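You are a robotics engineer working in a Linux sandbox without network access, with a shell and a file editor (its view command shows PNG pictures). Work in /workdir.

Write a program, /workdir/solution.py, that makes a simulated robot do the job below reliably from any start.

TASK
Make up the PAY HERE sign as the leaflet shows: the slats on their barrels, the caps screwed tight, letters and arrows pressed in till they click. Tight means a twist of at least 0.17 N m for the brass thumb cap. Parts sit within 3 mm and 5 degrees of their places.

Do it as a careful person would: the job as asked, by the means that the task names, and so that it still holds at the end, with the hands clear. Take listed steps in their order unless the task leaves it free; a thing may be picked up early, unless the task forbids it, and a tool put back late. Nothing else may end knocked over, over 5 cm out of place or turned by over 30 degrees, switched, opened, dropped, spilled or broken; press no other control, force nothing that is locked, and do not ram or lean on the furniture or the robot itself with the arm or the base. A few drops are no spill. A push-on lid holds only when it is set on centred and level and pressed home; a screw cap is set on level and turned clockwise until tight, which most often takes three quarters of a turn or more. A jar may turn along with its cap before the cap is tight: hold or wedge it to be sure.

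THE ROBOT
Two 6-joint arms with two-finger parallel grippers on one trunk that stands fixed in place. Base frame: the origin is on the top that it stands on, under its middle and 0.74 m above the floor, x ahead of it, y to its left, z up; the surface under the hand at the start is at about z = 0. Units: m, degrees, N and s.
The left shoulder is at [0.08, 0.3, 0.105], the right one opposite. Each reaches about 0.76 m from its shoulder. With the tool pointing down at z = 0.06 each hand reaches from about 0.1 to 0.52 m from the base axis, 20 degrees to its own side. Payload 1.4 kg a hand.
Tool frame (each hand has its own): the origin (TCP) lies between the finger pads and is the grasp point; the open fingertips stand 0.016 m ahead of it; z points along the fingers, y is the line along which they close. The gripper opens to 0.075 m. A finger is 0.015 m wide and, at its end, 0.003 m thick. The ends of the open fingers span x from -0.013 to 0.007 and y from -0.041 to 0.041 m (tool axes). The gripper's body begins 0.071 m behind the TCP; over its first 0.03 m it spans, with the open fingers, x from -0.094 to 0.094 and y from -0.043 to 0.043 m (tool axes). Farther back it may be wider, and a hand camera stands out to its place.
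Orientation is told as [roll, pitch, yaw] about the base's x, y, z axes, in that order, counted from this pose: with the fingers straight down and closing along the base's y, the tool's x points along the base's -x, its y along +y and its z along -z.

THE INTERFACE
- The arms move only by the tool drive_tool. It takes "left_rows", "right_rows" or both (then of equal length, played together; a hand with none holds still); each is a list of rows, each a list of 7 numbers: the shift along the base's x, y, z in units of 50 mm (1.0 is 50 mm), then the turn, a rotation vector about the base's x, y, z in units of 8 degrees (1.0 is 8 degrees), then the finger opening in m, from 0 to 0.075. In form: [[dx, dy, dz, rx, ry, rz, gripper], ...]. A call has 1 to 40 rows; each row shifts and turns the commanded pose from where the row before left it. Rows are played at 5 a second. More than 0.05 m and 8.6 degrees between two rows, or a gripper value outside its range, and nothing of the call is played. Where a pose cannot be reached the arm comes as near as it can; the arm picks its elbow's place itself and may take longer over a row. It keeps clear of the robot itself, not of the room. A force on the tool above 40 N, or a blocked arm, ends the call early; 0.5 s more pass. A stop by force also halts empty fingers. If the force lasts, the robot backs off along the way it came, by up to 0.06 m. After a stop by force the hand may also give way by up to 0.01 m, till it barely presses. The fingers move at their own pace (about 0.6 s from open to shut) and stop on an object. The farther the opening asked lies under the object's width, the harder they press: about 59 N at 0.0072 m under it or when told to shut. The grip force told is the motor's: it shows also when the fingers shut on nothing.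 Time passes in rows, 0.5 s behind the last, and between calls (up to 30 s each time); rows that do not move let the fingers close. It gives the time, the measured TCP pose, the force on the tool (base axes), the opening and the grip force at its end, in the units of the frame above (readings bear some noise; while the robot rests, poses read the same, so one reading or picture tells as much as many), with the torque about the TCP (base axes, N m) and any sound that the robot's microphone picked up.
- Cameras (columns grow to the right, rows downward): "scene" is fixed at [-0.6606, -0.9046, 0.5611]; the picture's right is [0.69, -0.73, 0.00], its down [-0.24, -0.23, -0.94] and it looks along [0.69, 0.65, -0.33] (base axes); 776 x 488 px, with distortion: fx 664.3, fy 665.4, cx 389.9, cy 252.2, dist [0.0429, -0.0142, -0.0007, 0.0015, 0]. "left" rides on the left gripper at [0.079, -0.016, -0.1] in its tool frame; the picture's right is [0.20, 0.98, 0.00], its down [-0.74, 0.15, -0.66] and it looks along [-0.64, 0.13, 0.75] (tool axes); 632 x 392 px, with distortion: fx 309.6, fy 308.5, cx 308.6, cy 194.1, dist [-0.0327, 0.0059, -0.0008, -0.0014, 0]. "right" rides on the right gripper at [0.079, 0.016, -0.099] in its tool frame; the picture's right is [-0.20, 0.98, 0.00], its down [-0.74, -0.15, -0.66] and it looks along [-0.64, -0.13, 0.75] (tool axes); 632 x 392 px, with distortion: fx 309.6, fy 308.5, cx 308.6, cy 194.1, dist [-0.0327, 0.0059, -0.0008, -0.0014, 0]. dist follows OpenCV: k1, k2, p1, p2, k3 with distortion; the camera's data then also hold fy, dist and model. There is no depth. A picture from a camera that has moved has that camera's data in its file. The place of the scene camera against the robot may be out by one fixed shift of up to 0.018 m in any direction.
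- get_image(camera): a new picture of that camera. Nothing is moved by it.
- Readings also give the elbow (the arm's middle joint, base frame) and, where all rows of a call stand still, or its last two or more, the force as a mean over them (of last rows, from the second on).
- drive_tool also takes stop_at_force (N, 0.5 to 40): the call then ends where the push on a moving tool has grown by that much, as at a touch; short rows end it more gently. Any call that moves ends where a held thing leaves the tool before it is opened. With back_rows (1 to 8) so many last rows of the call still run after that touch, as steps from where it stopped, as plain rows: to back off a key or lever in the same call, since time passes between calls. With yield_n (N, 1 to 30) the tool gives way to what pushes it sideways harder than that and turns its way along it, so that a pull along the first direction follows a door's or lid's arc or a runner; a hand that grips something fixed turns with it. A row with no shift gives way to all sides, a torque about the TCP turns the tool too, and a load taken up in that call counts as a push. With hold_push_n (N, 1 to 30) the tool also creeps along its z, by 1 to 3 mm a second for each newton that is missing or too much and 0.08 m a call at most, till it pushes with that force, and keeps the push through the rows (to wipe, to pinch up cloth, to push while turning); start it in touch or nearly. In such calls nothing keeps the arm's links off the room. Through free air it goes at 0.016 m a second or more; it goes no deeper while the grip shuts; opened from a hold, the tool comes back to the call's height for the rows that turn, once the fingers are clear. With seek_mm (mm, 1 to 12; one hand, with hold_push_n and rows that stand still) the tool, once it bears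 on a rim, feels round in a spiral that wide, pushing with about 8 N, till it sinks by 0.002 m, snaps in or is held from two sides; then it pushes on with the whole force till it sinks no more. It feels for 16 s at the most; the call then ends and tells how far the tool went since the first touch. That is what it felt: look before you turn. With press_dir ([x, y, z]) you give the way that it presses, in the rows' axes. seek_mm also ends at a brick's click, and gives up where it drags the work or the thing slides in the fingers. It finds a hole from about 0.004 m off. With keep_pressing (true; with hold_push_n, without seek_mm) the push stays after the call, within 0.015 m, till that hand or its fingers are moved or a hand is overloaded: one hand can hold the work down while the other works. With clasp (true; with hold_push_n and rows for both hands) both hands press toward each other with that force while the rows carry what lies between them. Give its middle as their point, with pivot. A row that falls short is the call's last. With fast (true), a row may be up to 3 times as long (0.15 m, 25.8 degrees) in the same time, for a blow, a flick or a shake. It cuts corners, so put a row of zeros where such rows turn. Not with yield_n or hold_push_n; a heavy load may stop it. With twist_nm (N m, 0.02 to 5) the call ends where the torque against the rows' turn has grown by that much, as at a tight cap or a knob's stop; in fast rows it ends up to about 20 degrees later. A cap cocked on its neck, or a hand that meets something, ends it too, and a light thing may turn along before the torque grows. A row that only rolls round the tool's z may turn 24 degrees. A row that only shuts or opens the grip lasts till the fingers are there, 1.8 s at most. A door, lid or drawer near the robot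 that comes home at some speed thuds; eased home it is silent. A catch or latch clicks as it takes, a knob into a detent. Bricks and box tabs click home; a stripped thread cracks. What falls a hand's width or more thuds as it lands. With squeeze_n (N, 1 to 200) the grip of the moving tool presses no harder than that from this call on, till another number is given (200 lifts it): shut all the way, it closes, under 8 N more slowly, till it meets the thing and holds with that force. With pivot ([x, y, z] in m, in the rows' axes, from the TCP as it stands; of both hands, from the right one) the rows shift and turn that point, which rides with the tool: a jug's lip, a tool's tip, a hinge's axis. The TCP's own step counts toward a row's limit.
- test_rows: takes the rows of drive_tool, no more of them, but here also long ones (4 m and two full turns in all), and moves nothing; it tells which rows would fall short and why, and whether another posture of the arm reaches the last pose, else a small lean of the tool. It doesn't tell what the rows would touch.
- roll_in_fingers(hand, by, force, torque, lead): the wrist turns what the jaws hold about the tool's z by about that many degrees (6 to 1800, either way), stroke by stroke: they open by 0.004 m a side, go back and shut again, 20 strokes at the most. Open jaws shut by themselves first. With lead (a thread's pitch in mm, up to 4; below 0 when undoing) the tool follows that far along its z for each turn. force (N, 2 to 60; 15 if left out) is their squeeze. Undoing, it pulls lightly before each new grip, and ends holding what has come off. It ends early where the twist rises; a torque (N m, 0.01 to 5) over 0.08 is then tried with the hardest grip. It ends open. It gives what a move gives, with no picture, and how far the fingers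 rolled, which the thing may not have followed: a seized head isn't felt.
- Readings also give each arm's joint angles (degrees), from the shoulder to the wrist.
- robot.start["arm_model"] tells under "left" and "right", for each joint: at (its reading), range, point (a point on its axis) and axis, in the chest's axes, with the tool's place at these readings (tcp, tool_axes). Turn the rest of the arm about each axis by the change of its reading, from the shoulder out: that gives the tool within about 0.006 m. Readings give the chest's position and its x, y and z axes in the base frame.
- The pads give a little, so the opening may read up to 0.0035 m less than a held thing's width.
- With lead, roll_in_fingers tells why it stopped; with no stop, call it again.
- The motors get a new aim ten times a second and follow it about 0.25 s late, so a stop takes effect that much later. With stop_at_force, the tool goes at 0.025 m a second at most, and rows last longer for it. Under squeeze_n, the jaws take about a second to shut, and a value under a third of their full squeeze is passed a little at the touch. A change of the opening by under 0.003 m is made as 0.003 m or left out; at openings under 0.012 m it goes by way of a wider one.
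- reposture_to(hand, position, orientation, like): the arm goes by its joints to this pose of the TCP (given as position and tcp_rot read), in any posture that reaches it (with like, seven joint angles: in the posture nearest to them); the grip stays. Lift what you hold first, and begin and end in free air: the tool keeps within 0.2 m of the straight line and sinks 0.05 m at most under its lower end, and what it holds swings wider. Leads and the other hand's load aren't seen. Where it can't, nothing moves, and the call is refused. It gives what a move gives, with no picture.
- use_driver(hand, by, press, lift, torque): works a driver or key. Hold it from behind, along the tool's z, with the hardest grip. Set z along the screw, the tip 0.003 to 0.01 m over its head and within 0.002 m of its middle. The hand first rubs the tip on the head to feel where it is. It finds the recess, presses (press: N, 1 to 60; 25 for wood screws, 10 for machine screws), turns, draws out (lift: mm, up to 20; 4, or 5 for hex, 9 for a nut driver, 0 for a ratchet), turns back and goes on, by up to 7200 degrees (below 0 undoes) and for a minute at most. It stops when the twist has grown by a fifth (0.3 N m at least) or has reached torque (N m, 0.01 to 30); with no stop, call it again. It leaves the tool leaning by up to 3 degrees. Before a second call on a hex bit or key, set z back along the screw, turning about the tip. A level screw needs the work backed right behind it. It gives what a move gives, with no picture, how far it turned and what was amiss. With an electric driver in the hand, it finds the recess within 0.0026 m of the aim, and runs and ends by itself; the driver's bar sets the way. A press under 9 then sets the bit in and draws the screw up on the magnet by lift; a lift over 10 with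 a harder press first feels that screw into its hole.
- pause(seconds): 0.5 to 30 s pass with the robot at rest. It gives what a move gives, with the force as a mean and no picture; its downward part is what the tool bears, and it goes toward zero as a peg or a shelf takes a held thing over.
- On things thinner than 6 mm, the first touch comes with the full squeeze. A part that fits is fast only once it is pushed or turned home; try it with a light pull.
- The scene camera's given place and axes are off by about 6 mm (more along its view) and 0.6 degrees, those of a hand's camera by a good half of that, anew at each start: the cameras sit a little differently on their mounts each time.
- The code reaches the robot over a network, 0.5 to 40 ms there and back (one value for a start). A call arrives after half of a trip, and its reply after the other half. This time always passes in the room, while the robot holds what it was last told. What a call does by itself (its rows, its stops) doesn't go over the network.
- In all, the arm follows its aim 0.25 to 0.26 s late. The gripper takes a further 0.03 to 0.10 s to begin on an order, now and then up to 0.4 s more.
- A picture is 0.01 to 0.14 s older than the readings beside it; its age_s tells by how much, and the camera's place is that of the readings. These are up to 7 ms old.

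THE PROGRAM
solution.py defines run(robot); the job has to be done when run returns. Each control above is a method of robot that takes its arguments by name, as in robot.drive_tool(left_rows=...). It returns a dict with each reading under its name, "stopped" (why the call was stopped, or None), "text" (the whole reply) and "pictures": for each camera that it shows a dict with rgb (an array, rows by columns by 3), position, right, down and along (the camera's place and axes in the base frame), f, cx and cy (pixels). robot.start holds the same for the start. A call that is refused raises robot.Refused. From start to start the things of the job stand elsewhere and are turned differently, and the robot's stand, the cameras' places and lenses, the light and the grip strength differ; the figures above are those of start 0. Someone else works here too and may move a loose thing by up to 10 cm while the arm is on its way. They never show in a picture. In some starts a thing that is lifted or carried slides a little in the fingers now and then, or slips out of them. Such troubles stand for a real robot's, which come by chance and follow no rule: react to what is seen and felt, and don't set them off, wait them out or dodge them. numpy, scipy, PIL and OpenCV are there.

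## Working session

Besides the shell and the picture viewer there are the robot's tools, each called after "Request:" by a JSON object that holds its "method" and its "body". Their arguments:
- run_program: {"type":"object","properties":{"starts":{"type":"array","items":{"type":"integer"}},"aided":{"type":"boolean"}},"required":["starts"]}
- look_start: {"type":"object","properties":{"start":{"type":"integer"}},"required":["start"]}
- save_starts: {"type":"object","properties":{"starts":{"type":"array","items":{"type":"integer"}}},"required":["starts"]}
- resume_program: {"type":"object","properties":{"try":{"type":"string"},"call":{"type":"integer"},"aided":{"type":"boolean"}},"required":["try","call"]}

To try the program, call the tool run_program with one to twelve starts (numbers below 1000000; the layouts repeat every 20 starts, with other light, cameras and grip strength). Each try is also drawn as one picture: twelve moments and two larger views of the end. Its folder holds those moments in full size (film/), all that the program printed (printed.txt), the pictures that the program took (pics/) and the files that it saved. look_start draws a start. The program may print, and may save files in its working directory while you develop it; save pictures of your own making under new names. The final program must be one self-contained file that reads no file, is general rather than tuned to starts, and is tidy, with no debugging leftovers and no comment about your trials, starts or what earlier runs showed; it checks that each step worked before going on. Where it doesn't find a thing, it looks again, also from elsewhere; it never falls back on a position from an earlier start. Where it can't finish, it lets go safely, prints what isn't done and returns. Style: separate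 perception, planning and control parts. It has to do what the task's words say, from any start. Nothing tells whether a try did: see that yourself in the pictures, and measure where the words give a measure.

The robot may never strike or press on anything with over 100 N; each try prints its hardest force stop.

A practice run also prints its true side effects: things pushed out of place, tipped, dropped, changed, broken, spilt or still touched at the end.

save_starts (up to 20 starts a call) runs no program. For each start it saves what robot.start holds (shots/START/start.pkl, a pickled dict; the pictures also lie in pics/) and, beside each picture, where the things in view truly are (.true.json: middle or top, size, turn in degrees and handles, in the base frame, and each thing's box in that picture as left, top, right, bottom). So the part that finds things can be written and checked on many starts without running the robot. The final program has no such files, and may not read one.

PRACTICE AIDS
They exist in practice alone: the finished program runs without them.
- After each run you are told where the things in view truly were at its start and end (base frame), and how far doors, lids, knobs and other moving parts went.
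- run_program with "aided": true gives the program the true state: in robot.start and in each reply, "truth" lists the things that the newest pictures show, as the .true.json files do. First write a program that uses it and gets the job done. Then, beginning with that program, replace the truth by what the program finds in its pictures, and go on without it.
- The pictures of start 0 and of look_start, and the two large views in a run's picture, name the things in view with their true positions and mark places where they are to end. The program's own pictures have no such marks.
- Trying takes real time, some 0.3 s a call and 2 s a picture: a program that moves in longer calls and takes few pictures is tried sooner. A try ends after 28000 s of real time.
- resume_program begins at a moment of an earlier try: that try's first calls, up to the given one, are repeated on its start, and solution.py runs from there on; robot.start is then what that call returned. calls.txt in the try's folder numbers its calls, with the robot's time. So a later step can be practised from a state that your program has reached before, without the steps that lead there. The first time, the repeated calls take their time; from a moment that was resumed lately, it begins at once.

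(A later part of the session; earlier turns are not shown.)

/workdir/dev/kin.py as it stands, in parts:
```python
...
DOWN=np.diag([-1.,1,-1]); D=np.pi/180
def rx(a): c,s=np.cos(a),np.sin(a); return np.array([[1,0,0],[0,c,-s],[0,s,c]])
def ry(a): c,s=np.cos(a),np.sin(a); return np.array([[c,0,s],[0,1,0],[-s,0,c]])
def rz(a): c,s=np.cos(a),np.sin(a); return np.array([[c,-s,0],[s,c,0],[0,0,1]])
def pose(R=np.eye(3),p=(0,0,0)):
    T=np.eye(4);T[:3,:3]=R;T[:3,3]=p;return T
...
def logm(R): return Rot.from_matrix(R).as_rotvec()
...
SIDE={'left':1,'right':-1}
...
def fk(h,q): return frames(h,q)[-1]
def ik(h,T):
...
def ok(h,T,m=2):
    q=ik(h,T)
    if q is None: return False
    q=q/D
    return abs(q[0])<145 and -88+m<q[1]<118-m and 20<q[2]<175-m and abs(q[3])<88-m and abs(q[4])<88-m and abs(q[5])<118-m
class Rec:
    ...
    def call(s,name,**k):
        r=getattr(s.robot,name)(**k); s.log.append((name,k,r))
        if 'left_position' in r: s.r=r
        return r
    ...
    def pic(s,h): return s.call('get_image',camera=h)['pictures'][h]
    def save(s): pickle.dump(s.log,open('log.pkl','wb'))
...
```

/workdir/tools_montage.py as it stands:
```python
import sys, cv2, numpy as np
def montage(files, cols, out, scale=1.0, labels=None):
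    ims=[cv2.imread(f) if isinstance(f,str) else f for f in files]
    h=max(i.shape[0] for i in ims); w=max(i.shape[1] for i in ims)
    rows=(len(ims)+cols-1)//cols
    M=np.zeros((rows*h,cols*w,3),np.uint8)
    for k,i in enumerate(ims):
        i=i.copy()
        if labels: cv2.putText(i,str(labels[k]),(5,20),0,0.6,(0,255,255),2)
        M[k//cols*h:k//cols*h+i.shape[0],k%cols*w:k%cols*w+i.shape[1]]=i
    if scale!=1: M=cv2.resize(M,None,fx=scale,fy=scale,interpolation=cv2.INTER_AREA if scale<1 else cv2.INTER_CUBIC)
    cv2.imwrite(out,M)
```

Request:
{"method": "run_program", "body": {"starts": [2,5,8]}}

```text
start 2: the program ran to its end; ended at 57 s after 72 calls; force stops 0; side effects: none; picture: runs/004_start2/film.png
truly, at the start (base frame, m): brass barrel middle [0.438, 0.135, 0.01], turned 119.0 degrees; brass barrel middle [0.432, 0.04, 0.01], turned -41.0 degrees; brass barrel middle [0.128, -0.012, 0.01], turned 148.0 degrees; brass barrel middle [0.203, -0.229, 0.01], turned 12.0 degrees; oak slat middle [0.369, 0.386, 0.006], turned 0.0 degrees; walnut slat middle [0.376, -0.108, 0.006], turned -3.0 degrees; brass thumb cap middle [0.463, -0.223, 0.007], turned 18.0 degrees; brass thumb cap middle [0.346, -0.19, 0.007], turned -46.0 degrees; brass thumb cap middle [0.445, -0.31, 0.007], turned 112.0 degrees; brass thumb cap middle [0.195, -0.038, 0.007], turned -26.0 degrees; p-shaped letter middle [0.507, 0.623, 0.01], turned -63.0 degrees; a-shaped letter middle [0.145, 0.641, 0.009], turned -175.0 degrees; red arrow middle [0.44, 0.697, 0.01], turned 170.0 degrees; h-shaped letter middle [0.175, 0.093, 0.01], turned 148.0 degrees; e-shaped letter middle [0.42, 0.526, 0.014], turned -90.0 degrees; r-shaped letter middle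 [0.076, 0.501, 0.01], turned -62.0 degrees
truly, at the end (base frame, m): brass barrel middle [0.438, 0.135, 0.01], turned 119.0 degrees; brass barrel middle [0.432, 0.04, 0.01], turned -41.0 degrees; brass barrel middle [0.128, -0.012, 0.01], turned 148.0 degrees; brass barrel middle [0.203, -0.229, 0.01], turned 12.0 degrees; oak slat middle [0.369, 0.386, 0.006], turned 0.0 degrees; walnut slat middle [0.376, -0.108, 0.006], turned -3.0 degrees; brass thumb cap middle [0.463, -0.223, 0.007], turned 18.0 degrees; brass thumb cap middle [0.346, -0.19, 0.007], turned -46.0 degrees; brass thumb cap middle [0.445, -0.31, 0.007], turned 112.0 degrees; brass thumb cap middle [0.195, -0.038, 0.007], turned -26.0 degrees; red arrow middle [0.121, 0.377, 0.01], turned -157.0 degrees; p-shaped letter middle [0.507, 0.623, 0.01], turned -63.0 degrees; a-shaped letter middle [0.145, 0.641, 0.009], turned -175.0 degrees; y-shaped letter middle [0.377, 0.689, 0.009], turned 95.0 degrees; red arrow middle [0.44, 0.697, 0.01], turned 170.0 degrees; h-shaped letter middle [0.175, 0.093, 0.01], turned 148.0 degrees
.4] [1.0, -0.6, -0.2] [20.0, 7.9, 0.0, 107.1, 65.6, 91.5, 20.4] None
(0, 0, 0)(-1, 0, 0) 44.0 [299.6 199.9  77.2] [0.9, -0.2, 0.4] [1.5, -0.6, 0.2] [19.9, 7.3, 0.0, 107.7, 65.1, 90.9, 20.3] None
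(0, 0, 0)(0, 1, 0) 44.8 [299.7 200.1  78.3] [0.3, 0.7, 0.5] [2.2, -0.2, 1.2] [19.4, 7.9, 0.0, 107.0, 65.9, 90.1, 19.9] None
(0, 0, 0)(0, 1, 0) 45.5 [298.9 201.2  76.9] [0.6, 1.8, 0.1] [-0.5, -0.4, 0.9] [19.2, 8.7, 0.0, 106.5, 66.6, 90.0, 19.3] None
(0, 0, 0)(0, 1, 0) 46.2 [299.  200.7  76.7] [0.4, 2.5, 0.1] [-0.5, -0.1, 0.2] [19.1, 9.5, 0.0, 105.9, 67.2, 89.5, 19.2] None
(0, 0, 0)(0, -1, 0) 47.0 [299.9 200.   76.5] [0.5, 2.2, 0.1] [0.2, 0.6, 0.0] [19.2, 9.4, 0.0, 105.9, 67.0, 89.7, 19.3] None
(0, 0, 0)(0, -1, 0) 47.7 [300.4 200.3  76. ] [0.3, 1.2, 0.2] [-2.0, 0.8, -0.8] [19.2, 8.5, 0.0, 106.8, 65.8, 89.9, 19.4] None
(0, 0, 0)(0, -1, 0) 48.4 [300.2 200.5  76.8] [0.1, 0.2, 0.1] [0.3, 0.0, 0.2] [19.3, 7.6, 0.0, 107.5, 65.2, 90.0, 19.4] None
(20, 0, 0)(0, 0, 0) 49.2 [319.9 199.4  76.9] [0.2, -0.2, 0.1] [-4.0, 1.1, -1.4] [18.4, 11.2, 0.0, 103.2, 65.5, 90.3, 18.5] None
(0, 0, 0)(0, 0, 0) 49.9 [320.3 199.5  76.9] [0.2, -0.3, 0.1] [-0.9, 0.8, -0.3] [18.4, 11.2, 0.0, 103.2, 65.4, 90.3, 18.5] None
(-20, 0, 0)(0, 0, 0) 50.6 [300.9 201.7  75.8] [0.3, 0.0, 0.0] [3.0, 0.5, 0.6] [19.2, 7.5, 0.0, 107.8, 64.7, 90.3, 19.2] None
(0, 0, 0)(0, 0, 0) 51.4 [300.8 201.9  75.7] [0.3, 0.1, 0.0] [1.2, -0.3, -0.6] [19.2, 7.5, 0.0, 107.8, 64.8, 90.3, 19.2] None
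(0, 20, 0)(0, 0, 0) 52.1 [301.7 221.5  76.5] [0.3, -0.1, 0.1] [2.5, -0.6, 0.6] [15.5, 6.3, 0.0, 109.0, 64.7, 90.3, 15.7] None
(0, 0, 0)(0, 0, 0) 52.9 [301.7 221.4  76.5] [0.3, -0.1, 0.2] [1.3, -0.3, 0.2] [15.6, 6.4, 0.0, 109.0, 64.7, 90.3, 15.7] None
(0, -20, 0)(0, 0, 0) 53.6 [300.9 201.4  77.2] [0.2, -0.3, 0.1] [-2.4, 2.1, -1.0] [19.2, 7.2, 0.0, 107.8, 64.8, 90.3, 19.3] None
(0, 0, 0)(0, 0, 0) 54.3 [300.8 201.3  77.1] [0.2, -0.2, 0.0] [-0.7, 0.5, -0.4] [19.2, 7.2, 0.0, 107.8, 64.8, 90.3, 19.3] None
(0, 0, 20)(0, 0, 0) 55.1 [300.9 201.7  93.8] [0.3, 0.1, 0.1] [-0.5, 0.0, -1.3] [19.1, 7.0, 0.0, 104.3, 68.9, 90.3, 19.2] None
(0, 0, 0)(0, 0, 0) 55.8 [301.  201.6  93.8] [0.3, 0.0, 0.1] [0.8, 0.0, -0.4] [19.2, 7.0, 0.0, 104.3, 68.9, 90.3, 19.2] None
(0, 0, -20)(0, 0, 0) 56.5 [301.3 200.2  77.7] [0.1, -0.4, 0.1] [-0.2, -0.1, 1.1] [19.4, 7.3, 0.0, 107.6, 64.8, 90.3, 19.5] None
(0, 0, 0)(0, 0, 0) 57.3 [301.3 200.3  77.8] [0.1, -0.4, 0.1] [-0.3, -0.1, 0.5] [19.4, 7.3, 0.0, 107.6, 64.8, 90.3, 19.5] None
real 63.226038694381714 1798294123.6037576

start 5: the program ran to its end; ended at 57 s after 72 calls; force stops 0; side effects: none; picture: runs/004_start5/film.png
truly, at the start (base frame, m): brass barrel middle [0.478, 0.215, 0.01], turned -85.0 degrees; brass barrel middle [0.463, 0.112, 0.01], turned 127.0 degrees; brass barrel middle [0.397, -0.173, 0.01], turned 76.0 degrees; brass barrel middle [0.441, 0.057, 0.01], turned 116.0 degrees; oak slat middle [0.38, 0.376, 0.006], turned 0.0 degrees; walnut slat middle [0.339, -0.078, 0.006], turned 1.0 degrees; brass thumb cap middle [0.159, 0.112, 0.007], turned 63.0 degrees; brass thumb cap middle [0.116, -0.176, 0.007], turned 90.0 degrees; brass thumb cap middle [0.52, -0.181, 0.007], turned -41.0 degrees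; brass thumb cap middle [0.494, 0.039, 0.007], turned 92.0 degrees; red arrow middle [0.414, 0.659, 0.01], turned -155.0 degrees; p-shaped letter middle [0.162, 0.564, 0.01], turned -142.0 degrees; a-shaped letter middle [0.27, 0.526, 0.014], turned -90.0 degrees; y-shaped letter middle [0.505, 0.449, 0.009], turned -150.0 degrees; red arrow middle [0.27, 0.586, 0.014], turned -90.0 degrees; h-shaped letter middle [0.458, 0.273, 0.01], turned 4.0 degrees
truly, at the end (base frame, m): brass barrel middle [0.478, 0.215, 0.01], turned -85.0 degrees; brass barrel middle [0.463, 0.112, 0.01], turned 127.0 degrees; brass barrel middle [0.397, -0.173, 0.01], turned 76.0 degrees; brass barrel middle [0.441, 0.057, 0.01], turned 116.0 degrees; oak slat middle [0.38, 0.376, 0.006], turned 0.0 degrees; walnut slat middle [0.339, -0.078, 0.006], turned 1.0 degrees; brass thumb cap middle [0.159, 0.112, 0.007], turned 63.0 degrees; brass thumb cap middle [0.116, -0.176, 0.007], turned 90.0 degrees; brass thumb cap middle [0.52, -0.181, 0.007], turned -41.0 degrees; brass thumb cap middle [0.494, 0.039, 0.007], turned 92.0 degrees; red arrow middle [0.414, 0.659, 0.01], turned -155.0 degrees; p-shaped letter middle [0.162, 0.564, 0.01], turned -142.0 degrees; a-shaped letter middle [0.27, 0.526, 0.014], turned -90.0 degrees; y-shaped letter middle [0.505, 0.449, 0.009], turned -150.0 degrees; red arrow middle [0.27, 0.586, 0.014], turned -90.0 degrees; h-shaped letter middle [0.458, 0.273, 0.01], turned 4.0 degrees
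 [0.4, -1.1, 0.3] [20.0, 7.5, 0.0, 107.1, 65.7, 91.5, 20.3] None
(0, 0, 0)(-1, 0, 0) 44.0 [300.6 201.5  78.9] [0.7, -0.2, 0.4] [0.6, -0.9, 0.5] [19.5, 7.3, 0.0, 107.3, 65.5, 90.8, 19.9] None
(0, 0, 0)(0, 1, 0) 44.7 [300.1 202.3  79.4] [0.3, 0.6, 0.1] [-2.5, 0.9, -0.8] [19.0, 7.7, 0.0, 106.9, 66.0, 90.1, 19.2] None
(0, 0, 0)(0, 1, 0) 45.5 [300.5 201.2  78. ] [0.4, 1.5, 0.1] [-1.9, 0.4, -1.5] [19.1, 8.7, 0.0, 106.2, 66.6, 89.9, 19.2] None
(0, 0, 0)(0, 1, 0) 46.2 [300.4 201.4  79.1] [0.4, 2.4, 0.2] [-1.4, -1.0, -0.8] [18.9, 9.4, 0.0, 105.3, 67.6, 89.6, 19.1] None
(0, 0, 0)(0, -1, 0) 46.9 [301.6 200.9  79. ] [0.3, 1.9, 0.2] [1.6, -0.1, 0.5] [18.9, 9.3, 0.0, 105.4, 67.2, 89.7, 19.1] None
(0, 0, 0)(0, -1, 0) 47.6 [301.3 201.5  78.2] [0.4, 0.9, 0.1] [1.0, -1.1, 0.5] [19.1, 8.4, 0.0, 106.5, 66.1, 90.1, 19.1] None
(0, 0, 0)(0, -1, 0) 48.4 [300.7 201.4  79.2] [0.3, -0.2, 0.2] [0.1, 0.3, 0.1] [19.3, 7.2, 0.0, 107.4, 65.3, 90.3, 19.4] None
(20, 0, 0)(0, 0, 0) 49.1 [319.7 201.1  79.2] [0.2, -0.4, 0.2] [-2.2, -0.2, -1.2] [18.2, 10.9, 0.0, 103.1, 65.8, 90.3, 18.4] None
(0, 0, 0)(0, 0, 0) 49.8 [320.6 200.8  79.5] [0.2, -0.5, 0.2] [-1.7, 0.3, -0.2] [18.2, 10.9, 0.0, 102.9, 65.7, 90.3, 18.4] None
(-20, 0, 0)(0, 0, 0) 50.5 [301.7 200.6  79.3] [0.3, -0.2, 0.1] [1.0, 0.4, 2.0] [19.3, 7.4, 0.0, 107.1, 65.3, 90.3, 19.4] None
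(0, 0, 0)(0, 0, 0) 51.3 [301.6 200.8  79.3] [0.3, -0.2, 0.1] [1.0, 0.7, 0.8] [19.3, 7.4, 0.0, 107.1, 65.4, 90.3, 19.4] None
(0, 20, 0)(0, 0, 0) 52.0 [300.8 219.4  79.2] [0.3, -0.1, 0.2] [2.3, -0.6, 0.1] [16.0, 6.2, 0.0, 108.6, 65.3, 90.4, 16.2] None
(0, 0, 0)(0, 0, 0) 52.8 [300.9 219.3  79.1] [0.4, -0.1, 0.2] [0.6, -0.9, 0.6] [16.0, 6.2, 0.0, 108.6, 65.2, 90.4, 16.2] None
(0, -20, 0)(0, 0, 0) 53.5 [299.9 201.6  80.5] [0.2, -0.4, 0.2] [-2.9, 0.8, -1.2] [19.3, 6.8, 0.0, 107.5, 65.5, 90.3, 19.5] None
(0, 0, 0)(0, 0, 0) 54.2 [299.9 201.   81. ] [0.2, -0.4, 0.1] [-0.6, -0.1, -0.3] [19.4, 6.8, 0.0, 107.4, 65.5, 90.3, 19.5] None
(0, 0, 20)(0, 0, 0) 54.9 [299.8 201.3  97.8] [0.4, 0.0, 0.1] [-1.2, 0.3, -1.4] [19.4, 6.6, 0.0, 103.8, 69.7, 90.3, 19.4] None
(0, 0, 0)(0, 0, 0) 55.7 [300.  201.2  97.8] [0.3, 0.0, 0.1] [0.5, -0.3, -0.8] [19.4, 6.6, 0.0, 103.8, 69.7, 90.3, 19.4] None
(0, 0, -20)(0, 0, 0) 56.4 [300.  200.6  80.8] [0.2, -0.5, 0.1] [-1.7, 1.5, -0.9] [19.5, 6.7, 0.0, 107.4, 65.4, 90.3, 19.5] None
(0, 0, 0)(0, 0, 0) 57.1 [300.  200.8  80.9] [0.2, -0.5, 0.1] [-0.6, 0.7, 0.0] [19.4, 6.7, 0.0, 107.4, 65.4, 90.3, 19.5] None
real 64.09881973266602 1798294126.1646712

start 8: the program ran to its end; ended at 56 s after 72 calls; force stops 0; side effects: none; picture: runs/004_start8/film.png
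truly, at the start (base frame, m): brass barrel middle [0.28, -0.354, 0.01], turned -130.0 degrees; brass barrel middle [0.228, -0.339, 0.01], turned 135.0 degrees; brass barrel middle [0.153, -0.095, 0.01], turned 143.0 degrees; oak slat middle [0.38, 0.176, 0.006], turned 0.0 degrees; walnut slat middle [0.355, -0.271, 0.006], turned 3.0 degrees; brass thumb cap middle [0.155, -0.153, 0.007], turned -119.0 degrees; brass thumb cap middle [0.31, -0.564, 0.007], turned 104.0 degrees; brass thumb cap middle [0.361, -0.415, 0.007], turned -18.0 degrees; brass thumb cap middle [0.494, -0.069, 0.007], turned 83.0 degrees; red arrow middle [0.124, 0.029, 0.01], turned -153.0 degrees; p-shaped letter middle [0.448, 0.483, 0.01], turned -95.0 degrees; a-shaped letter middle [0.534, 0.284, 0.009], turned 95.0 degrees; y-shaped letter middle [0.425, 0.287, 0.014], turned -92.0 degrees; red arrow middle [0.136, 0.362, 0.01], turned -178.0 degrees; h-shaped letter middle [0.491, 0.034, 0.01], turned 34.0 degrees; e-shaped letter middle [0.536, 0.433, 0.01], turned 135.0 degrees
truly, at the end (base frame, m): brass barrel middle [0.28, -0.354, 0.01], turned -130.0 degrees; brass barrel middle [0.228, -0.339, 0.01], turned 135.0 degrees; brass barrel middle [0.153, -0.095, 0.01], turned 143.0 degrees; oak slat middle [0.38, 0.176, 0.006], turned 0.0 degrees; walnut slat middle [0.355, -0.271, 0.006], turned 3.0 degrees; brass thumb cap middle [0.155, -0.153, 0.007], turned -119.0 degrees; brass thumb cap middle [0.31, -0.564, 0.007], turned 104.0 degrees; brass thumb cap middle [0.361, -0.415, 0.007], turned -18.0 degrees; brass thumb cap middle [0.494, -0.069, 0.007], turned 83.0 degrees; red arrow middle [0.124, 0.029, 0.01], turned -153.0 degrees; p-shaped letter middle [0.448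, 0.483, 0.01], turned -95.0 degrees; a-shaped letter middle [0.534, 0.284, 0.009], turned 95.0 degrees; y-shaped letter middle [0.425, 0.287, 0.014], turned -92.0 degrees; red arrow middle [0.136, 0.362, 0.01], turned -178.0 degrees; h-shaped letter middle [0.491, 0.034, 0.01], turned 34.0 degrees; e-shaped letter middle [0.536, 0.433, 0.01], turned 135.0 degrees
0.1] [-0.2, 0.2, 0.5] [19.9, 7.6, 0.0, 107.0, 66.0, 91.2, 20.0] None
(0, 0, 0)(-1, 0, 0) 42.5 [299.6 201.   79.1] [0.5, 0.0, 0.2] [0.7, -0.8, 0.0] [19.4, 7.2, 0.0, 107.4, 65.6, 90.5, 19.6] None
(0, 0, 0)(0, 1, 0) 43.2 [299.  201.5  80.4] [0.1, 0.7, 0.2] [-0.6, 0.4, -0.5] [19.1, 7.5, 0.0, 106.9, 66.2, 89.8, 19.3] None
(0, 0, 0)(0, 1, 0) 44.0 [299.5 201.   79.9] [0.1, 1.6, 0.2] [-1.2, 0.7, -0.5] [18.9, 8.5, 0.0, 106.0, 67.0, 89.5, 19.1] None
(0, 0, 0)(0, 1, 0) 44.7 [298.7 200.5  80. ] [0.0, 2.6, 0.2] [-1.1, 0.9, -0.7] [18.9, 9.2, 0.0, 105.5, 67.8, 89.2, 19.1] None
(0, 0, 0)(0, -1, 0) 45.4 [299.3 200.4  79.4] [-0.1, 2.0, 0.1] [1.9, -0.2, 0.0] [19.0, 8.8, 0.0, 105.8, 67.2, 89.2, 19.1] None
(0, 0, 0)(0, -1, 0) 46.1 [299.4 200.5  80.3] [0.0, 1.2, 0.1] [1.6, 0.3, 0.9] [19.2, 8.1, 0.0, 106.4, 66.7, 89.6, 19.3] None
(0, 0, 0)(0, -1, 0) 46.9 [299.7 200.9  80.7] [0.0, 0.0, 0.2] [0.8, -1.1, 1.7] [19.2, 7.1, 0.0, 107.2, 65.7, 90.0, 19.5] None
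(20, 0, 0)(0, 0, 0) 47.6 [317.1 200.8  79.6] [0.0, 0.0, 0.2] [-3.5, 0.5, -1.2] [18.2, 10.7, 0.0, 103.3, 66.1, 90.0, 18.4] None
(0, 0, 0)(0, 0, 0) 48.3 [317.9 200.2  79.9] [-0.1, -0.1, 0.2] [-0.9, 0.4, -0.5] [18.2, 10.7, 0.0, 103.1, 66.0, 90.0, 18.5] None
(-20, 0, 0)(0, 0, 0) 49.1 [300.3 200.1  79.1] [0.0, 0.0, 0.1] [3.3, -0.8, 0.5] [19.3, 7.3, 0.0, 107.3, 65.4, 90.0, 19.5] None
(0, 0, 0)(0, 0, 0) 49.8 [300.2 200.2  79.1] [0.0, 0.1, 0.1] [0.9, 0.8, 0.1] [19.3, 7.3, 0.0, 107.3, 65.5, 90.0, 19.4] None
(0, 20, 0)(0, 0, 0) 50.5 [299.4 219.1  79.1] [0.0, 0.1, 0.2] [-2.4, -1.1, -1.2] [15.9, 6.0, 0.0, 108.9, 65.3, 90.0, 16.1] None
(0, 0, 0)(0, 0, 0) 51.3 [299.4 219.1  79.1] [0.0, 0.1, 0.2] [0.5, -0.2, -0.5] [15.9, 6.0, 0.0, 108.9, 65.3, 90.0, 16.1] None
(0, -20, 0)(0, 0, 0) 52.0 [298.1 200.2  80.2] [-0.1, -0.3, 0.2] [-0.5, 1.5, 0.9] [19.5, 6.5, 0.0, 107.9, 65.3, 90.0, 19.7] None
(0, 0, 0)(0, 0, 0) 52.7 [298.4 200.2  80.3] [-0.1, -0.2, 0.2] [-0.5, 0.2, -0.5] [19.4, 6.6, 0.0, 107.8, 65.4, 90.0, 19.6] None
(0, 0, 20)(0, 0, 0) 53.5 [299.7 199.4  98.4] [0.0, 0.0, 0.2] [-2.1, 0.7, -0.7] [19.5, 6.6, 0.0, 103.6, 69.8, 90.0, 19.7] None
(0, 0, 0)(0, 0, 0) 54.2 [300.  199.8  98.3] [0.0, 0.0, 0.3] [-0.3, -0.1, 0.2] [19.4, 6.6, 0.0, 103.7, 69.7, 90.0, 19.7] None
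(0, 0, -20)(0, 0, 0) 54.9 [299.2 199.5  80.9] [-0.1, -0.3, 0.2] [2.2, 0.6, 1.1] [19.5, 6.8, 0.0, 107.4, 65.5, 90.0, 19.7] None
(0, 0, 0)(0, 0, 0) 55.6 [299.2 199.8  80.8] [-0.1, -0.2, 0.2] [0.8, 0.3, 0.6] [19.4, 6.8, 0.0, 107.4, 65.5, 90.0, 19.7] None
real 60.32659101486206 1798294121.6678064
```

```bash
cd /workdir; head -46 runs/004_start2/printed.txt | cut -d'[' -f1-3 | sed 's/(0, 0, 0) / /' | cut -c1-70 | pr -2 -t -w 140
```

```text
go 3.9 [297.5 201.4  78.3] [0.0, 0.0, 0.2]			      (0, -1, 0) 22.6 [300.1 204.9  76.4] [0.2, 0.0, 0.2]
(0, 0, 0) 4.6 [297.8 201.5  78.2] [0.1, -0.2, 0.2]		      (0, -1, 0) 23.4 [300.3 204.5  76.3] [0.2, -0.1, 0.2]
(0, 0, 0) 5.4 [297.8 201.5  78.3] [0.1, -0.2, 0.2]		      (0, -1, 0) 24.1 [299.7 203.8  76.6] [0.2, 0.0, 0.2]
(0, 0, 0) 6.1 [297.8 201.5  78.3] [0.1, -0.2, 0.2]		      (0, -1, 0) 24.9 [299.5 202.5  76.4] [0.2, -0.1, 0.2]
pause 8.6 [297.8 201.5	78.3] [0.1, -0.2, 0.2]			      (0, -1, 0) 25.6 [299.4 201.9  76.6] [0.2, -0.1, 0.2]
(1, 0, 0) 9.4 [299.  201.   77.7] [0.1, -0.1, 0.2]		      (0, -1, 0) 26.3 [300.2 200.3  77.7] [0.1, -0.2, 0.2]
(1, 0, 0) 10.1 [301.2 200.8  78.4] [0.1, -0.2, 0.3]		      (0, 0, 1) 27.1 [300.8 200.5  78.9] [0.1, -0.3, 0.2]
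(1, 0, 0) 10.8 [302.3 200.9  78.1] [0.1, -0.3, 0.3]		      (0, 0, 1) 27.8 [300.5 200.4  79.4] [0.1, -0.2, 0.2]
(1, 0, 0) 11.6 [303.3 200.7  78.1] [0.1, -0.2, 0.4]		      (0, 0, 1) 28.5 [300.  200.4  79.3] [0.2, -0.1, 0.2]
(1, 0, 0) 12.3 [304.4 200.2  78. ] [0.1, -0.3, 0.4]		      (0, 0, 1) 29.3 [299.9 201.   80.5] [0.2, 0.0, 0.3]
(1, 0, 0) 13.1 [305.8 200.   78. ] [0.1, -0.3, 0.4]		      (0, 0, 1) 30.0 [300.1 200.7  81.2] [0.2, 0.0, 0.3]
(-1, 0, 0) 13.8 [305.6 199.7  78.1] [0.1, -0.4, 0.3]		      (0, 0, 1) 30.8 [299.4 200.7  81.6] [0.3, 0.1, 0.3]
(-1, 0, 0) 14.5 [305.1 199.7  77.8] [0.1, -0.3, 0.3]		      (0, 0, -1) 31.5 [299.5 200.4  81.5] [0.2, 0.1, 0.3]
(-1, 0, 0) 15.3 [303.3 199.4  76.8] [0.2, -0.1, 0.2]		      (0, 0, -1) 32.2 [299.4 200.4  81.1] [0.2, 0.0, 0.2]
(-1, 0, 0) 16.0 [303.4 199.8  76.7] [0.2, 0.0, 0.3]		      (0, 0, -1) 33.0 [299.3 200.6  80.1] [0.2, 0.0, 0.2]
(-1, 0, 0) 16.8 [302.  200.1  76.4] [0.2, 0.0, 0.2]		      (0, 0, -1) 33.7 [299.2 200.7  78.9] [0.2, 0.0, 0.2]
(-1, 0, 0) 17.5 [300.8 200.3  76.7] [0.2, 0.0, 0.2]		      (0, 0, -1) 34.4 [300.2 200.5  78.7] [0.1, -0.2, 0.3]
(0, 1, 0) 18.2 [300.6 200.7  76.2] [0.2, 0.0, 0.3]		      (0, 0, -1) 35.2 [300.1 200.5  78.8] [0.1, -0.2, 0.3]
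(0, 1, 0) 19.0 [301.  201.1  76.5] [0.2, 0.0, 0.3]		      (0, 0, 0)(0, 0, 1) 35.9 [300.2 200.8  78.5] [0.3, -0.2, 1.2]
(0, 1, 0) 19.7 [300.9 201.7  76.6] [0.2, 0.0, 0.3]		      (0, 0, 0)(0, 0, 1) 36.6 [300.  200.9  77.9] [0.3, -0.1, 2.0]
(0, 1, 0) 20.4 [301.3 202.6  76.5] [0.2, 0.0, 0.3]		      (0, 0, 0)(0, 0, 1) 37.4 [300.2 200.5  77.9] [0.3, -0.1, 2.9]
(0, 1, 0) 21.2 [301.5 204.3  77.1] [0.2, -0.1, 0.3]		      (0, 0, 0)(0, 0, -1) 38.1 [300.  200.4  77.9] [0.3, -0.1, 2.4]
(0, 1, 0) 21.9 [300.4 205.4  76.7] [0.2, 0.0, 0.3]		      (0, 0, 0)(0, 0, -1) 38.9 [300.2 200.8  77.5] [0.3, -0.2, 1.5]
```

```bash
cd /workdir/dev
cat >> kin.py <<'E'
def jmove(R,h,T,g=None,hold=1):
    qa=ik(h,R.cmd[h]); qb=ik(h,T)
    n=1
    while True:
        Ts=[fk(h,qa+(qb-qa)*k/n) for k in range(n+1)]
        if all(np.linalg.norm(b[:3,3]-a[:3,3])<0.045 and np.linalg.norm(logm(b[:3,:3]@a[:3,:3].T))<8.2*D for a,b in zip(Ts,Ts[1:])): break
        n+=1
    rows=[]
    for t in Ts[1:]: rows+=R.rows(h,t,g,0.05,8.5)
    rows+=[[0,0,0,0,0,0,R.g[h]]]*hold
    for k in range(0,len(rows),40): r=R.call('drive_tool',**{h+'_rows':rows[k:k+40]})
    return r
def polar(h,phi,r,z,yaw,tilt=0,side=0):
    s=SIDE[h]; phi*=s; yaw*=s
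    return pose(rz(phi*D)@ry(-tilt*D)@rx(side*D)@rz(yaw*D)@DOWN,(0.06+r*np.cos(phi*D),0.3*s+r*np.sin(phi*D),z))
E
cat > ../solution.py <<'E'
import sys; sys.path.insert(0,'/workdir/dev')
from kin import *
def run(robot):
    R=Rec(robot); rng=np.random.default_rng(1)
    for h,o in (('left','right'),('right','left')):
        jmove(R,o,polar(o,60,0.25,0.13,0),0.0)
        P=[]
        for phi in (70,40,15,-10,-35,-60):
            P+=[(phi,0.14,0.13,0),(phi,0.25,0.14,0),(phi,0.27,0.11,60*(1 if len(P)%2 else -1)),(phi,0.3,0.1,100*(1 if len(P)%2 else -1)),(phi,0.33,0.1,0),(phi,0.24,0.11,-60*(1 if len(P)%2 else -1)),(phi,0.2,0.12,0,15,10)]
        for k,p in enumerate(P):
            T=polar(h,*p)
            if not ok(h,T) : print('skip',h,p); continue
            if T[0,3]<0.17 and abs(T[1,3])<0.15: continue
            r=jmove(R,h,T,0.0 if k%7 else [0.075,0.06,0.045,0.03,0.02,0.01][k//7])
            if r['stopped']: print(h,p,r['stopped'])
            R.pic(h)
    R.save()
E
```

```text
(no output)
```

Request:
{"method": "run_program", "body": {"starts": [3,8,9,12]}}

```text
start 3: the program ran to its end; ended at 189 s after 166 calls; force stops 0; side effects: none; picture: runs/005_start3/film.png
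truly, at the start (base frame, m): brass barrel middle [0.424, -0.597, 0.01], turned -21.0 degrees; brass barrel middle [0.436, -0.215, 0.01], turned 102.0 degrees; brass barrel middle [0.454, -0.27, 0.01], turned 92.0 degrees; oak slat middle [0.323, 0.115, 0.006], turned 0.0 degrees; walnut slat middle [0.33, -0.326, 0.006], turned 0.0 degrees; brass thumb cap middle [0.181, -0.411, 0.007], turned -40.0 degrees; brass thumb cap middle [0.428, -0.427, 0.007], turned 112.0 degrees; brass thumb cap middle [0.032, -0.464, 0.007], turned -164.0 degrees; brass thumb cap middle [0.141, -0.273, 0.007], turned 173.0 degrees; red arrow middle [0.127, 0.066, 0.01], turned -5.0 degrees; p-shaped letter middle [0.363, 0.346, 0.014], turned -88.0 degrees; a-shaped letter middle [0.46, 0.234, 0.009], turned -160.0 degrees; y-shaped letter middle [0.334, 0.418, 0.009], turned -160.0 degrees; red arrow middle [0.464, 0.32, 0.01], turned -140.0 degrees; h-shaped letter middle [0.131, 0.215, 0.01], turned 58.0 degrees; e-shaped letter middle [0.475, 0.404, 0.01], turned 139.0 degrees
truly, at the end (base frame, m): brass barrel middle [0.424, -0.597, 0.01], turned -21.0 degrees; brass barrel middle [0.307, -0.386, 0.01], turned 33.0 degrees; brass barrel middle [0.436, -0.215, 0.01], turned 102.0 degrees; brass barrel middle [0.454, -0.27, 0.01], turned 92.0 degrees; oak slat middle [0.323, 0.115, 0.006], turned 0.0 degrees; walnut slat middle [0.33, -0.326, 0.006], turned 0.0 degrees; brass thumb cap middle [0.181, -0.411, 0.007], turned -40.0 degrees; brass thumb cap middle [0.428, -0.427, 0.007], turned 112.0 degrees; brass thumb cap middle [0.032, -0.464, 0.007], turned -164.0 degrees; red arrow middle [0.127, 0.066, 0.01], turned -5.0 degrees; p-shaped letter middle [0.363, 0.346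, 0.014], turned -88.0 degrees; a-shaped letter middle [0.46, 0.234, 0.009], turned -160.0 degrees; y-shaped letter middle [0.334, 0.418, 0.009], turned -160.0 degrees; red arrow middle [0.464, 0.32, 0.01], turned -140.0 degrees; h-shaped letter middle [0.131, 0.215, 0.01], turned 58.0 degrees; e-shaped letter middle [0.475, 0.404, 0.01], turned 139.0 degrees

start 8: the program ran to its end; ended at 187 s after 166 calls; force stops 0; side effects: none; picture: runs/005_start8/film.png
truly, at the start (base frame, m): brass barrel middle [0.28, -0.354, 0.01], turned -130.0 degrees; brass barrel middle [0.228, -0.339, 0.01], turned 135.0 degrees; brass barrel middle [0.153, -0.095, 0.01], turned 143.0 degrees; oak slat middle [0.38, 0.176, 0.006], turned 0.0 degrees; walnut slat middle [0.355, -0.271, 0.006], turned 3.0 degrees; brass thumb cap middle [0.155, -0.153, 0.007], turned -119.0 degrees; brass thumb cap middle [0.31, -0.564, 0.007], turned 104.0 degrees; brass thumb cap middle [0.361, -0.415, 0.007], turned -18.0 degrees; brass thumb cap middle [0.494, -0.069, 0.007], turned 83.0 degrees; red arrow middle [0.124, 0.029, 0.01], turned -153.0 degrees; p-shaped letter middle [0.448, 0.483, 0.01], turned -95.0 degrees; a-shaped letter middle [0.534, 0.284, 0.009], turned 95.0 degrees; y-shaped letter middle [0.425, 0.287, 0.014], turned -92.0 degrees; red arrow middle [0.136, 0.362, 0.01], turned -178.0 degrees; h-shaped letter middle [0.491, 0.034, 0.01], turned 34.0 degrees; e-shaped letter middle [0.536, 0.433, 0.01], turned 135.0 degrees
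truly, at the end (base frame, m): brass barrel middle [0.28, -0.354, 0.01], turned -130.0 degrees; brass barrel middle [0.228, -0.339, 0.01], turned 135.0 degrees; brass barrel middle [0.153, -0.095, 0.01], turned 143.0 degrees; oak slat middle [0.38, 0.176, 0.006], turned 0.0 degrees; walnut slat middle [0.355, -0.271, 0.006], turned 3.0 degrees; brass thumb cap middle [0.155, -0.153, 0.007], turned -119.0 degrees; brass thumb cap middle [0.31, -0.564, 0.007], turned 104.0 degrees; brass thumb cap middle [0.361, -0.415, 0.007], turned -18.0 degrees; brass thumb cap middle [0.494, -0.069, 0.007], turned 83.0 degrees; red arrow middle [0.124, 0.029, 0.01], turned -153.0 degrees; p-shaped letter middle [0.448, 0.483, 0.01], turned -95.0 degrees; y-shaped letter middle [0.425, 0.287, 0.014], turned -92.0 degrees; red arrow middle [0.136, 0.362, 0.01], turned -178.0 degrees; h-shaped letter middle [0.491, 0.034, 0.01], turned 34.0 degrees; e-shaped letter middle [0.536, 0.433, 0.01], turned 135.0 degrees; r-shaped letter middle [0.089, 0.156, 0.01], turned 164.0 degrees

start 9: the program ran to its end; ended at 190 s after 166 calls; force stops 0; side effects: none; picture: runs/005_start9/film.png
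truly, at the start (base frame, m): brass barrel middle [0.252, -0.267, 0.01], turned 171.0 degrees; brass barrel middle [0.354, -0.293, 0.01], turned 119.0 degrees; brass barrel middle [0.217, -0.131, 0.01], turned -78.0 degrees; oak slat middle [0.33, 0.426, 0.006], turned 0.0 degrees; walnut slat middle [0.32, -0.021, 0.006], turned 1.0 degrees; brass thumb cap middle [0.142, -0.219, 0.007], turned 110.0 degrees; brass thumb cap middle [0.472, -0.15, 0.007], turned -159.0 degrees; brass thumb cap middle [0.386, -0.084, 0.007], turned -78.0 degrees; brass thumb cap middle [0.428, 0.178, 0.007], turned 50.0 degrees; red arrow middle [0.295, 0.516, 0.014], turned -90.0 degrees; p-shaped letter middle [0.484, 0.511, 0.01], turned -107.0 degrees; a-shaped letter middle [0.049, 0.685, 0.009], turned 16.0 degrees; y-shaped letter middle [0.421, 0.286, 0.009], turned 4.0 degrees; red arrow middle [0.13, 0.451, 0.01], turned 150.0 degrees; h-shaped letter middle [0.056, 0.429, 0.01], turned 21.0 degrees; e-shaped letter middle [0.44, 0.668, 0.01], turned -1.0 degrees
truly, at the end (base frame, m): brass barrel middle [0.285, -0.127, 0.01], turned -62.0 degrees; brass barrel middle [0.252, -0.267, 0.01], turned 171.0 degrees; brass barrel middle [0.354, -0.293, 0.01], turned 119.0 degrees; brass barrel middle [0.217, -0.131, 0.01], turned -78.0 degrees; oak slat middle [0.33, 0.426, 0.006], turned 0.0 degrees; walnut slat middle [0.32, -0.021, 0.006], turned 1.0 degrees; brass thumb cap middle [0.142, -0.219, 0.007], turned 110.0 degrees; brass thumb cap middle [0.472, -0.15, 0.007], turned -159.0 degrees; brass thumb cap middle [0.386, -0.084, 0.007], turned -78.0 degrees; brass thumb cap middle [0.428, 0.178, 0.007], turned 50.0 degrees; red arrow middle [0.295, 0.516, 0.014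], turned -90.0 degrees; p-shaped letter middle [0.484, 0.511, 0.01], turned -107.0 degrees; a-shaped letter middle [0.049, 0.685, 0.009], turned 16.0 degrees; y-shaped letter middle [0.421, 0.286, 0.009], turned 4.0 degrees; red arrow middle [0.13, 0.451, 0.01], turned 150.0 degrees; h-shaped letter middle [0.056, 0.429, 0.01], turned 21.0 degrees

start 12: the program ran to its end; ended at 186 s after 166 calls; force stops 0; side effects: none; picture: runs/005_start12/film.png
truly, at the start (base frame, m): brass barrel middle [0.148, -0.194, 0.01], turned -49.0 degrees; brass barrel middle [0.414, -0.308, 0.01], turned -72.0 degrees; brass barrel middle [0.459, -0.151, 0.01], turned 38.0 degrees; brass barrel middle [0.283, -0.295, 0.01], turned -79.0 degrees; oak slat middle [0.276, 0.433, 0.006], turned 1.0 degrees; walnut slat middle [0.316, -0.047, 0.006], turned -176.0 degrees; brass thumb cap middle [0.149, 0.217, 0.007], turned 8.0 degrees; brass thumb cap middle [0.368, -0.201, 0.007], turned 140.0 degrees; brass thumb cap middle [0.221, -0.172, 0.007], turned -55.0 degrees; brass thumb cap middle [0.388, -0.118, 0.007], turned -124.0 degrees; red arrow middle [0.29, 0.517, 0.014], turned -89.0 degrees; p-shaped letter middle [0.427, 0.347, 0.01], turned 157.0 degrees; a-shaped letter middle [0.354, 0.76, 0.009], turned -111.0 degrees; y-shaped letter middle [0.475, 0.543, 0.009], turned 112.0 degrees; red arrow middle [0.442, 0.67, 0.01], turned -102.0 degrees; h-shaped letter middle [0.044, 0.5, 0.01], turned 34.0 degrees
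truly, at the end (base frame, m): brass barrel middle [0.414, -0.308, 0.01], turned -72.0 degrees; brass barrel middle [0.459, -0.151, 0.01], turned 38.0 degrees; brass barrel middle [0.283, -0.295, 0.01], turned -79.0 degrees; oak slat middle [0.276, 0.433, 0.006], turned 1.0 degrees; walnut slat middle [0.316, -0.047, 0.006], turned -176.0 degrees; brass thumb cap middle [0.149, 0.217, 0.007], turned 8.0 degrees; brass thumb cap middle [0.368, -0.201, 0.007], turned 140.0 degrees; brass thumb cap middle [0.221, -0.172, 0.007], turned -55.0 degrees; brass thumb cap middle [0.388, -0.118, 0.007], turned -124.0 degrees; red arrow middle [0.29, 0.517, 0.014], turned -89.0 degrees; p-shaped letter middle [0.427, 0.347, 0.01], turned 157.0 degrees; a-shaped letter middle [0.354, 0.76, 0.009], turned -111.0 degrees; y-shaped letter middle [0.475, 0.543, 0.009], turned 112.0 degrees; red arrow middle [0.442, 0.67, 0.01], turned -102.0 degrees; h-shaped letter middle [0.044, 0.5, 0.01], turned 34.0 degrees; e-shaped letter middle [0.444, 0.607, 0.01], turned -87.0 degrees
```

```bash
cd /workdir/dev; df -h /workdir | tail -1; cat > show.py <<'E'
import sys,pickle,cv2,numpy as np
sys.path.insert(0,'/workdir')
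from tools_montage import montage
def pics(run):
    L=pickle.load(open(f'/workdir/runs/{run}/log.pkl','rb')); out=[]; last=L[0][2]
    for n,k,r in L:
        if 'left_position' in r: last=r
        if n=='get_image': out.append((k['camera'],r['pictures'][k['camera']],last))
    return out
if __name__=='__main__':
    P=pics(sys.argv[1]); idx=eval(sys.argv[2]); 
    montage([P[i][1]['rgb'][::-1,::-1,::-1] for i in idx],int(sys.argv[3]),'/workdir/tmp/a.png',labels=list(idx),scale=float(sys.argv[4]))
E
python3 show.py 005_start12 "range(7,37)" 5 0.5
```

```text
/dev/vda        252G  1.9G   80G   3% /
```

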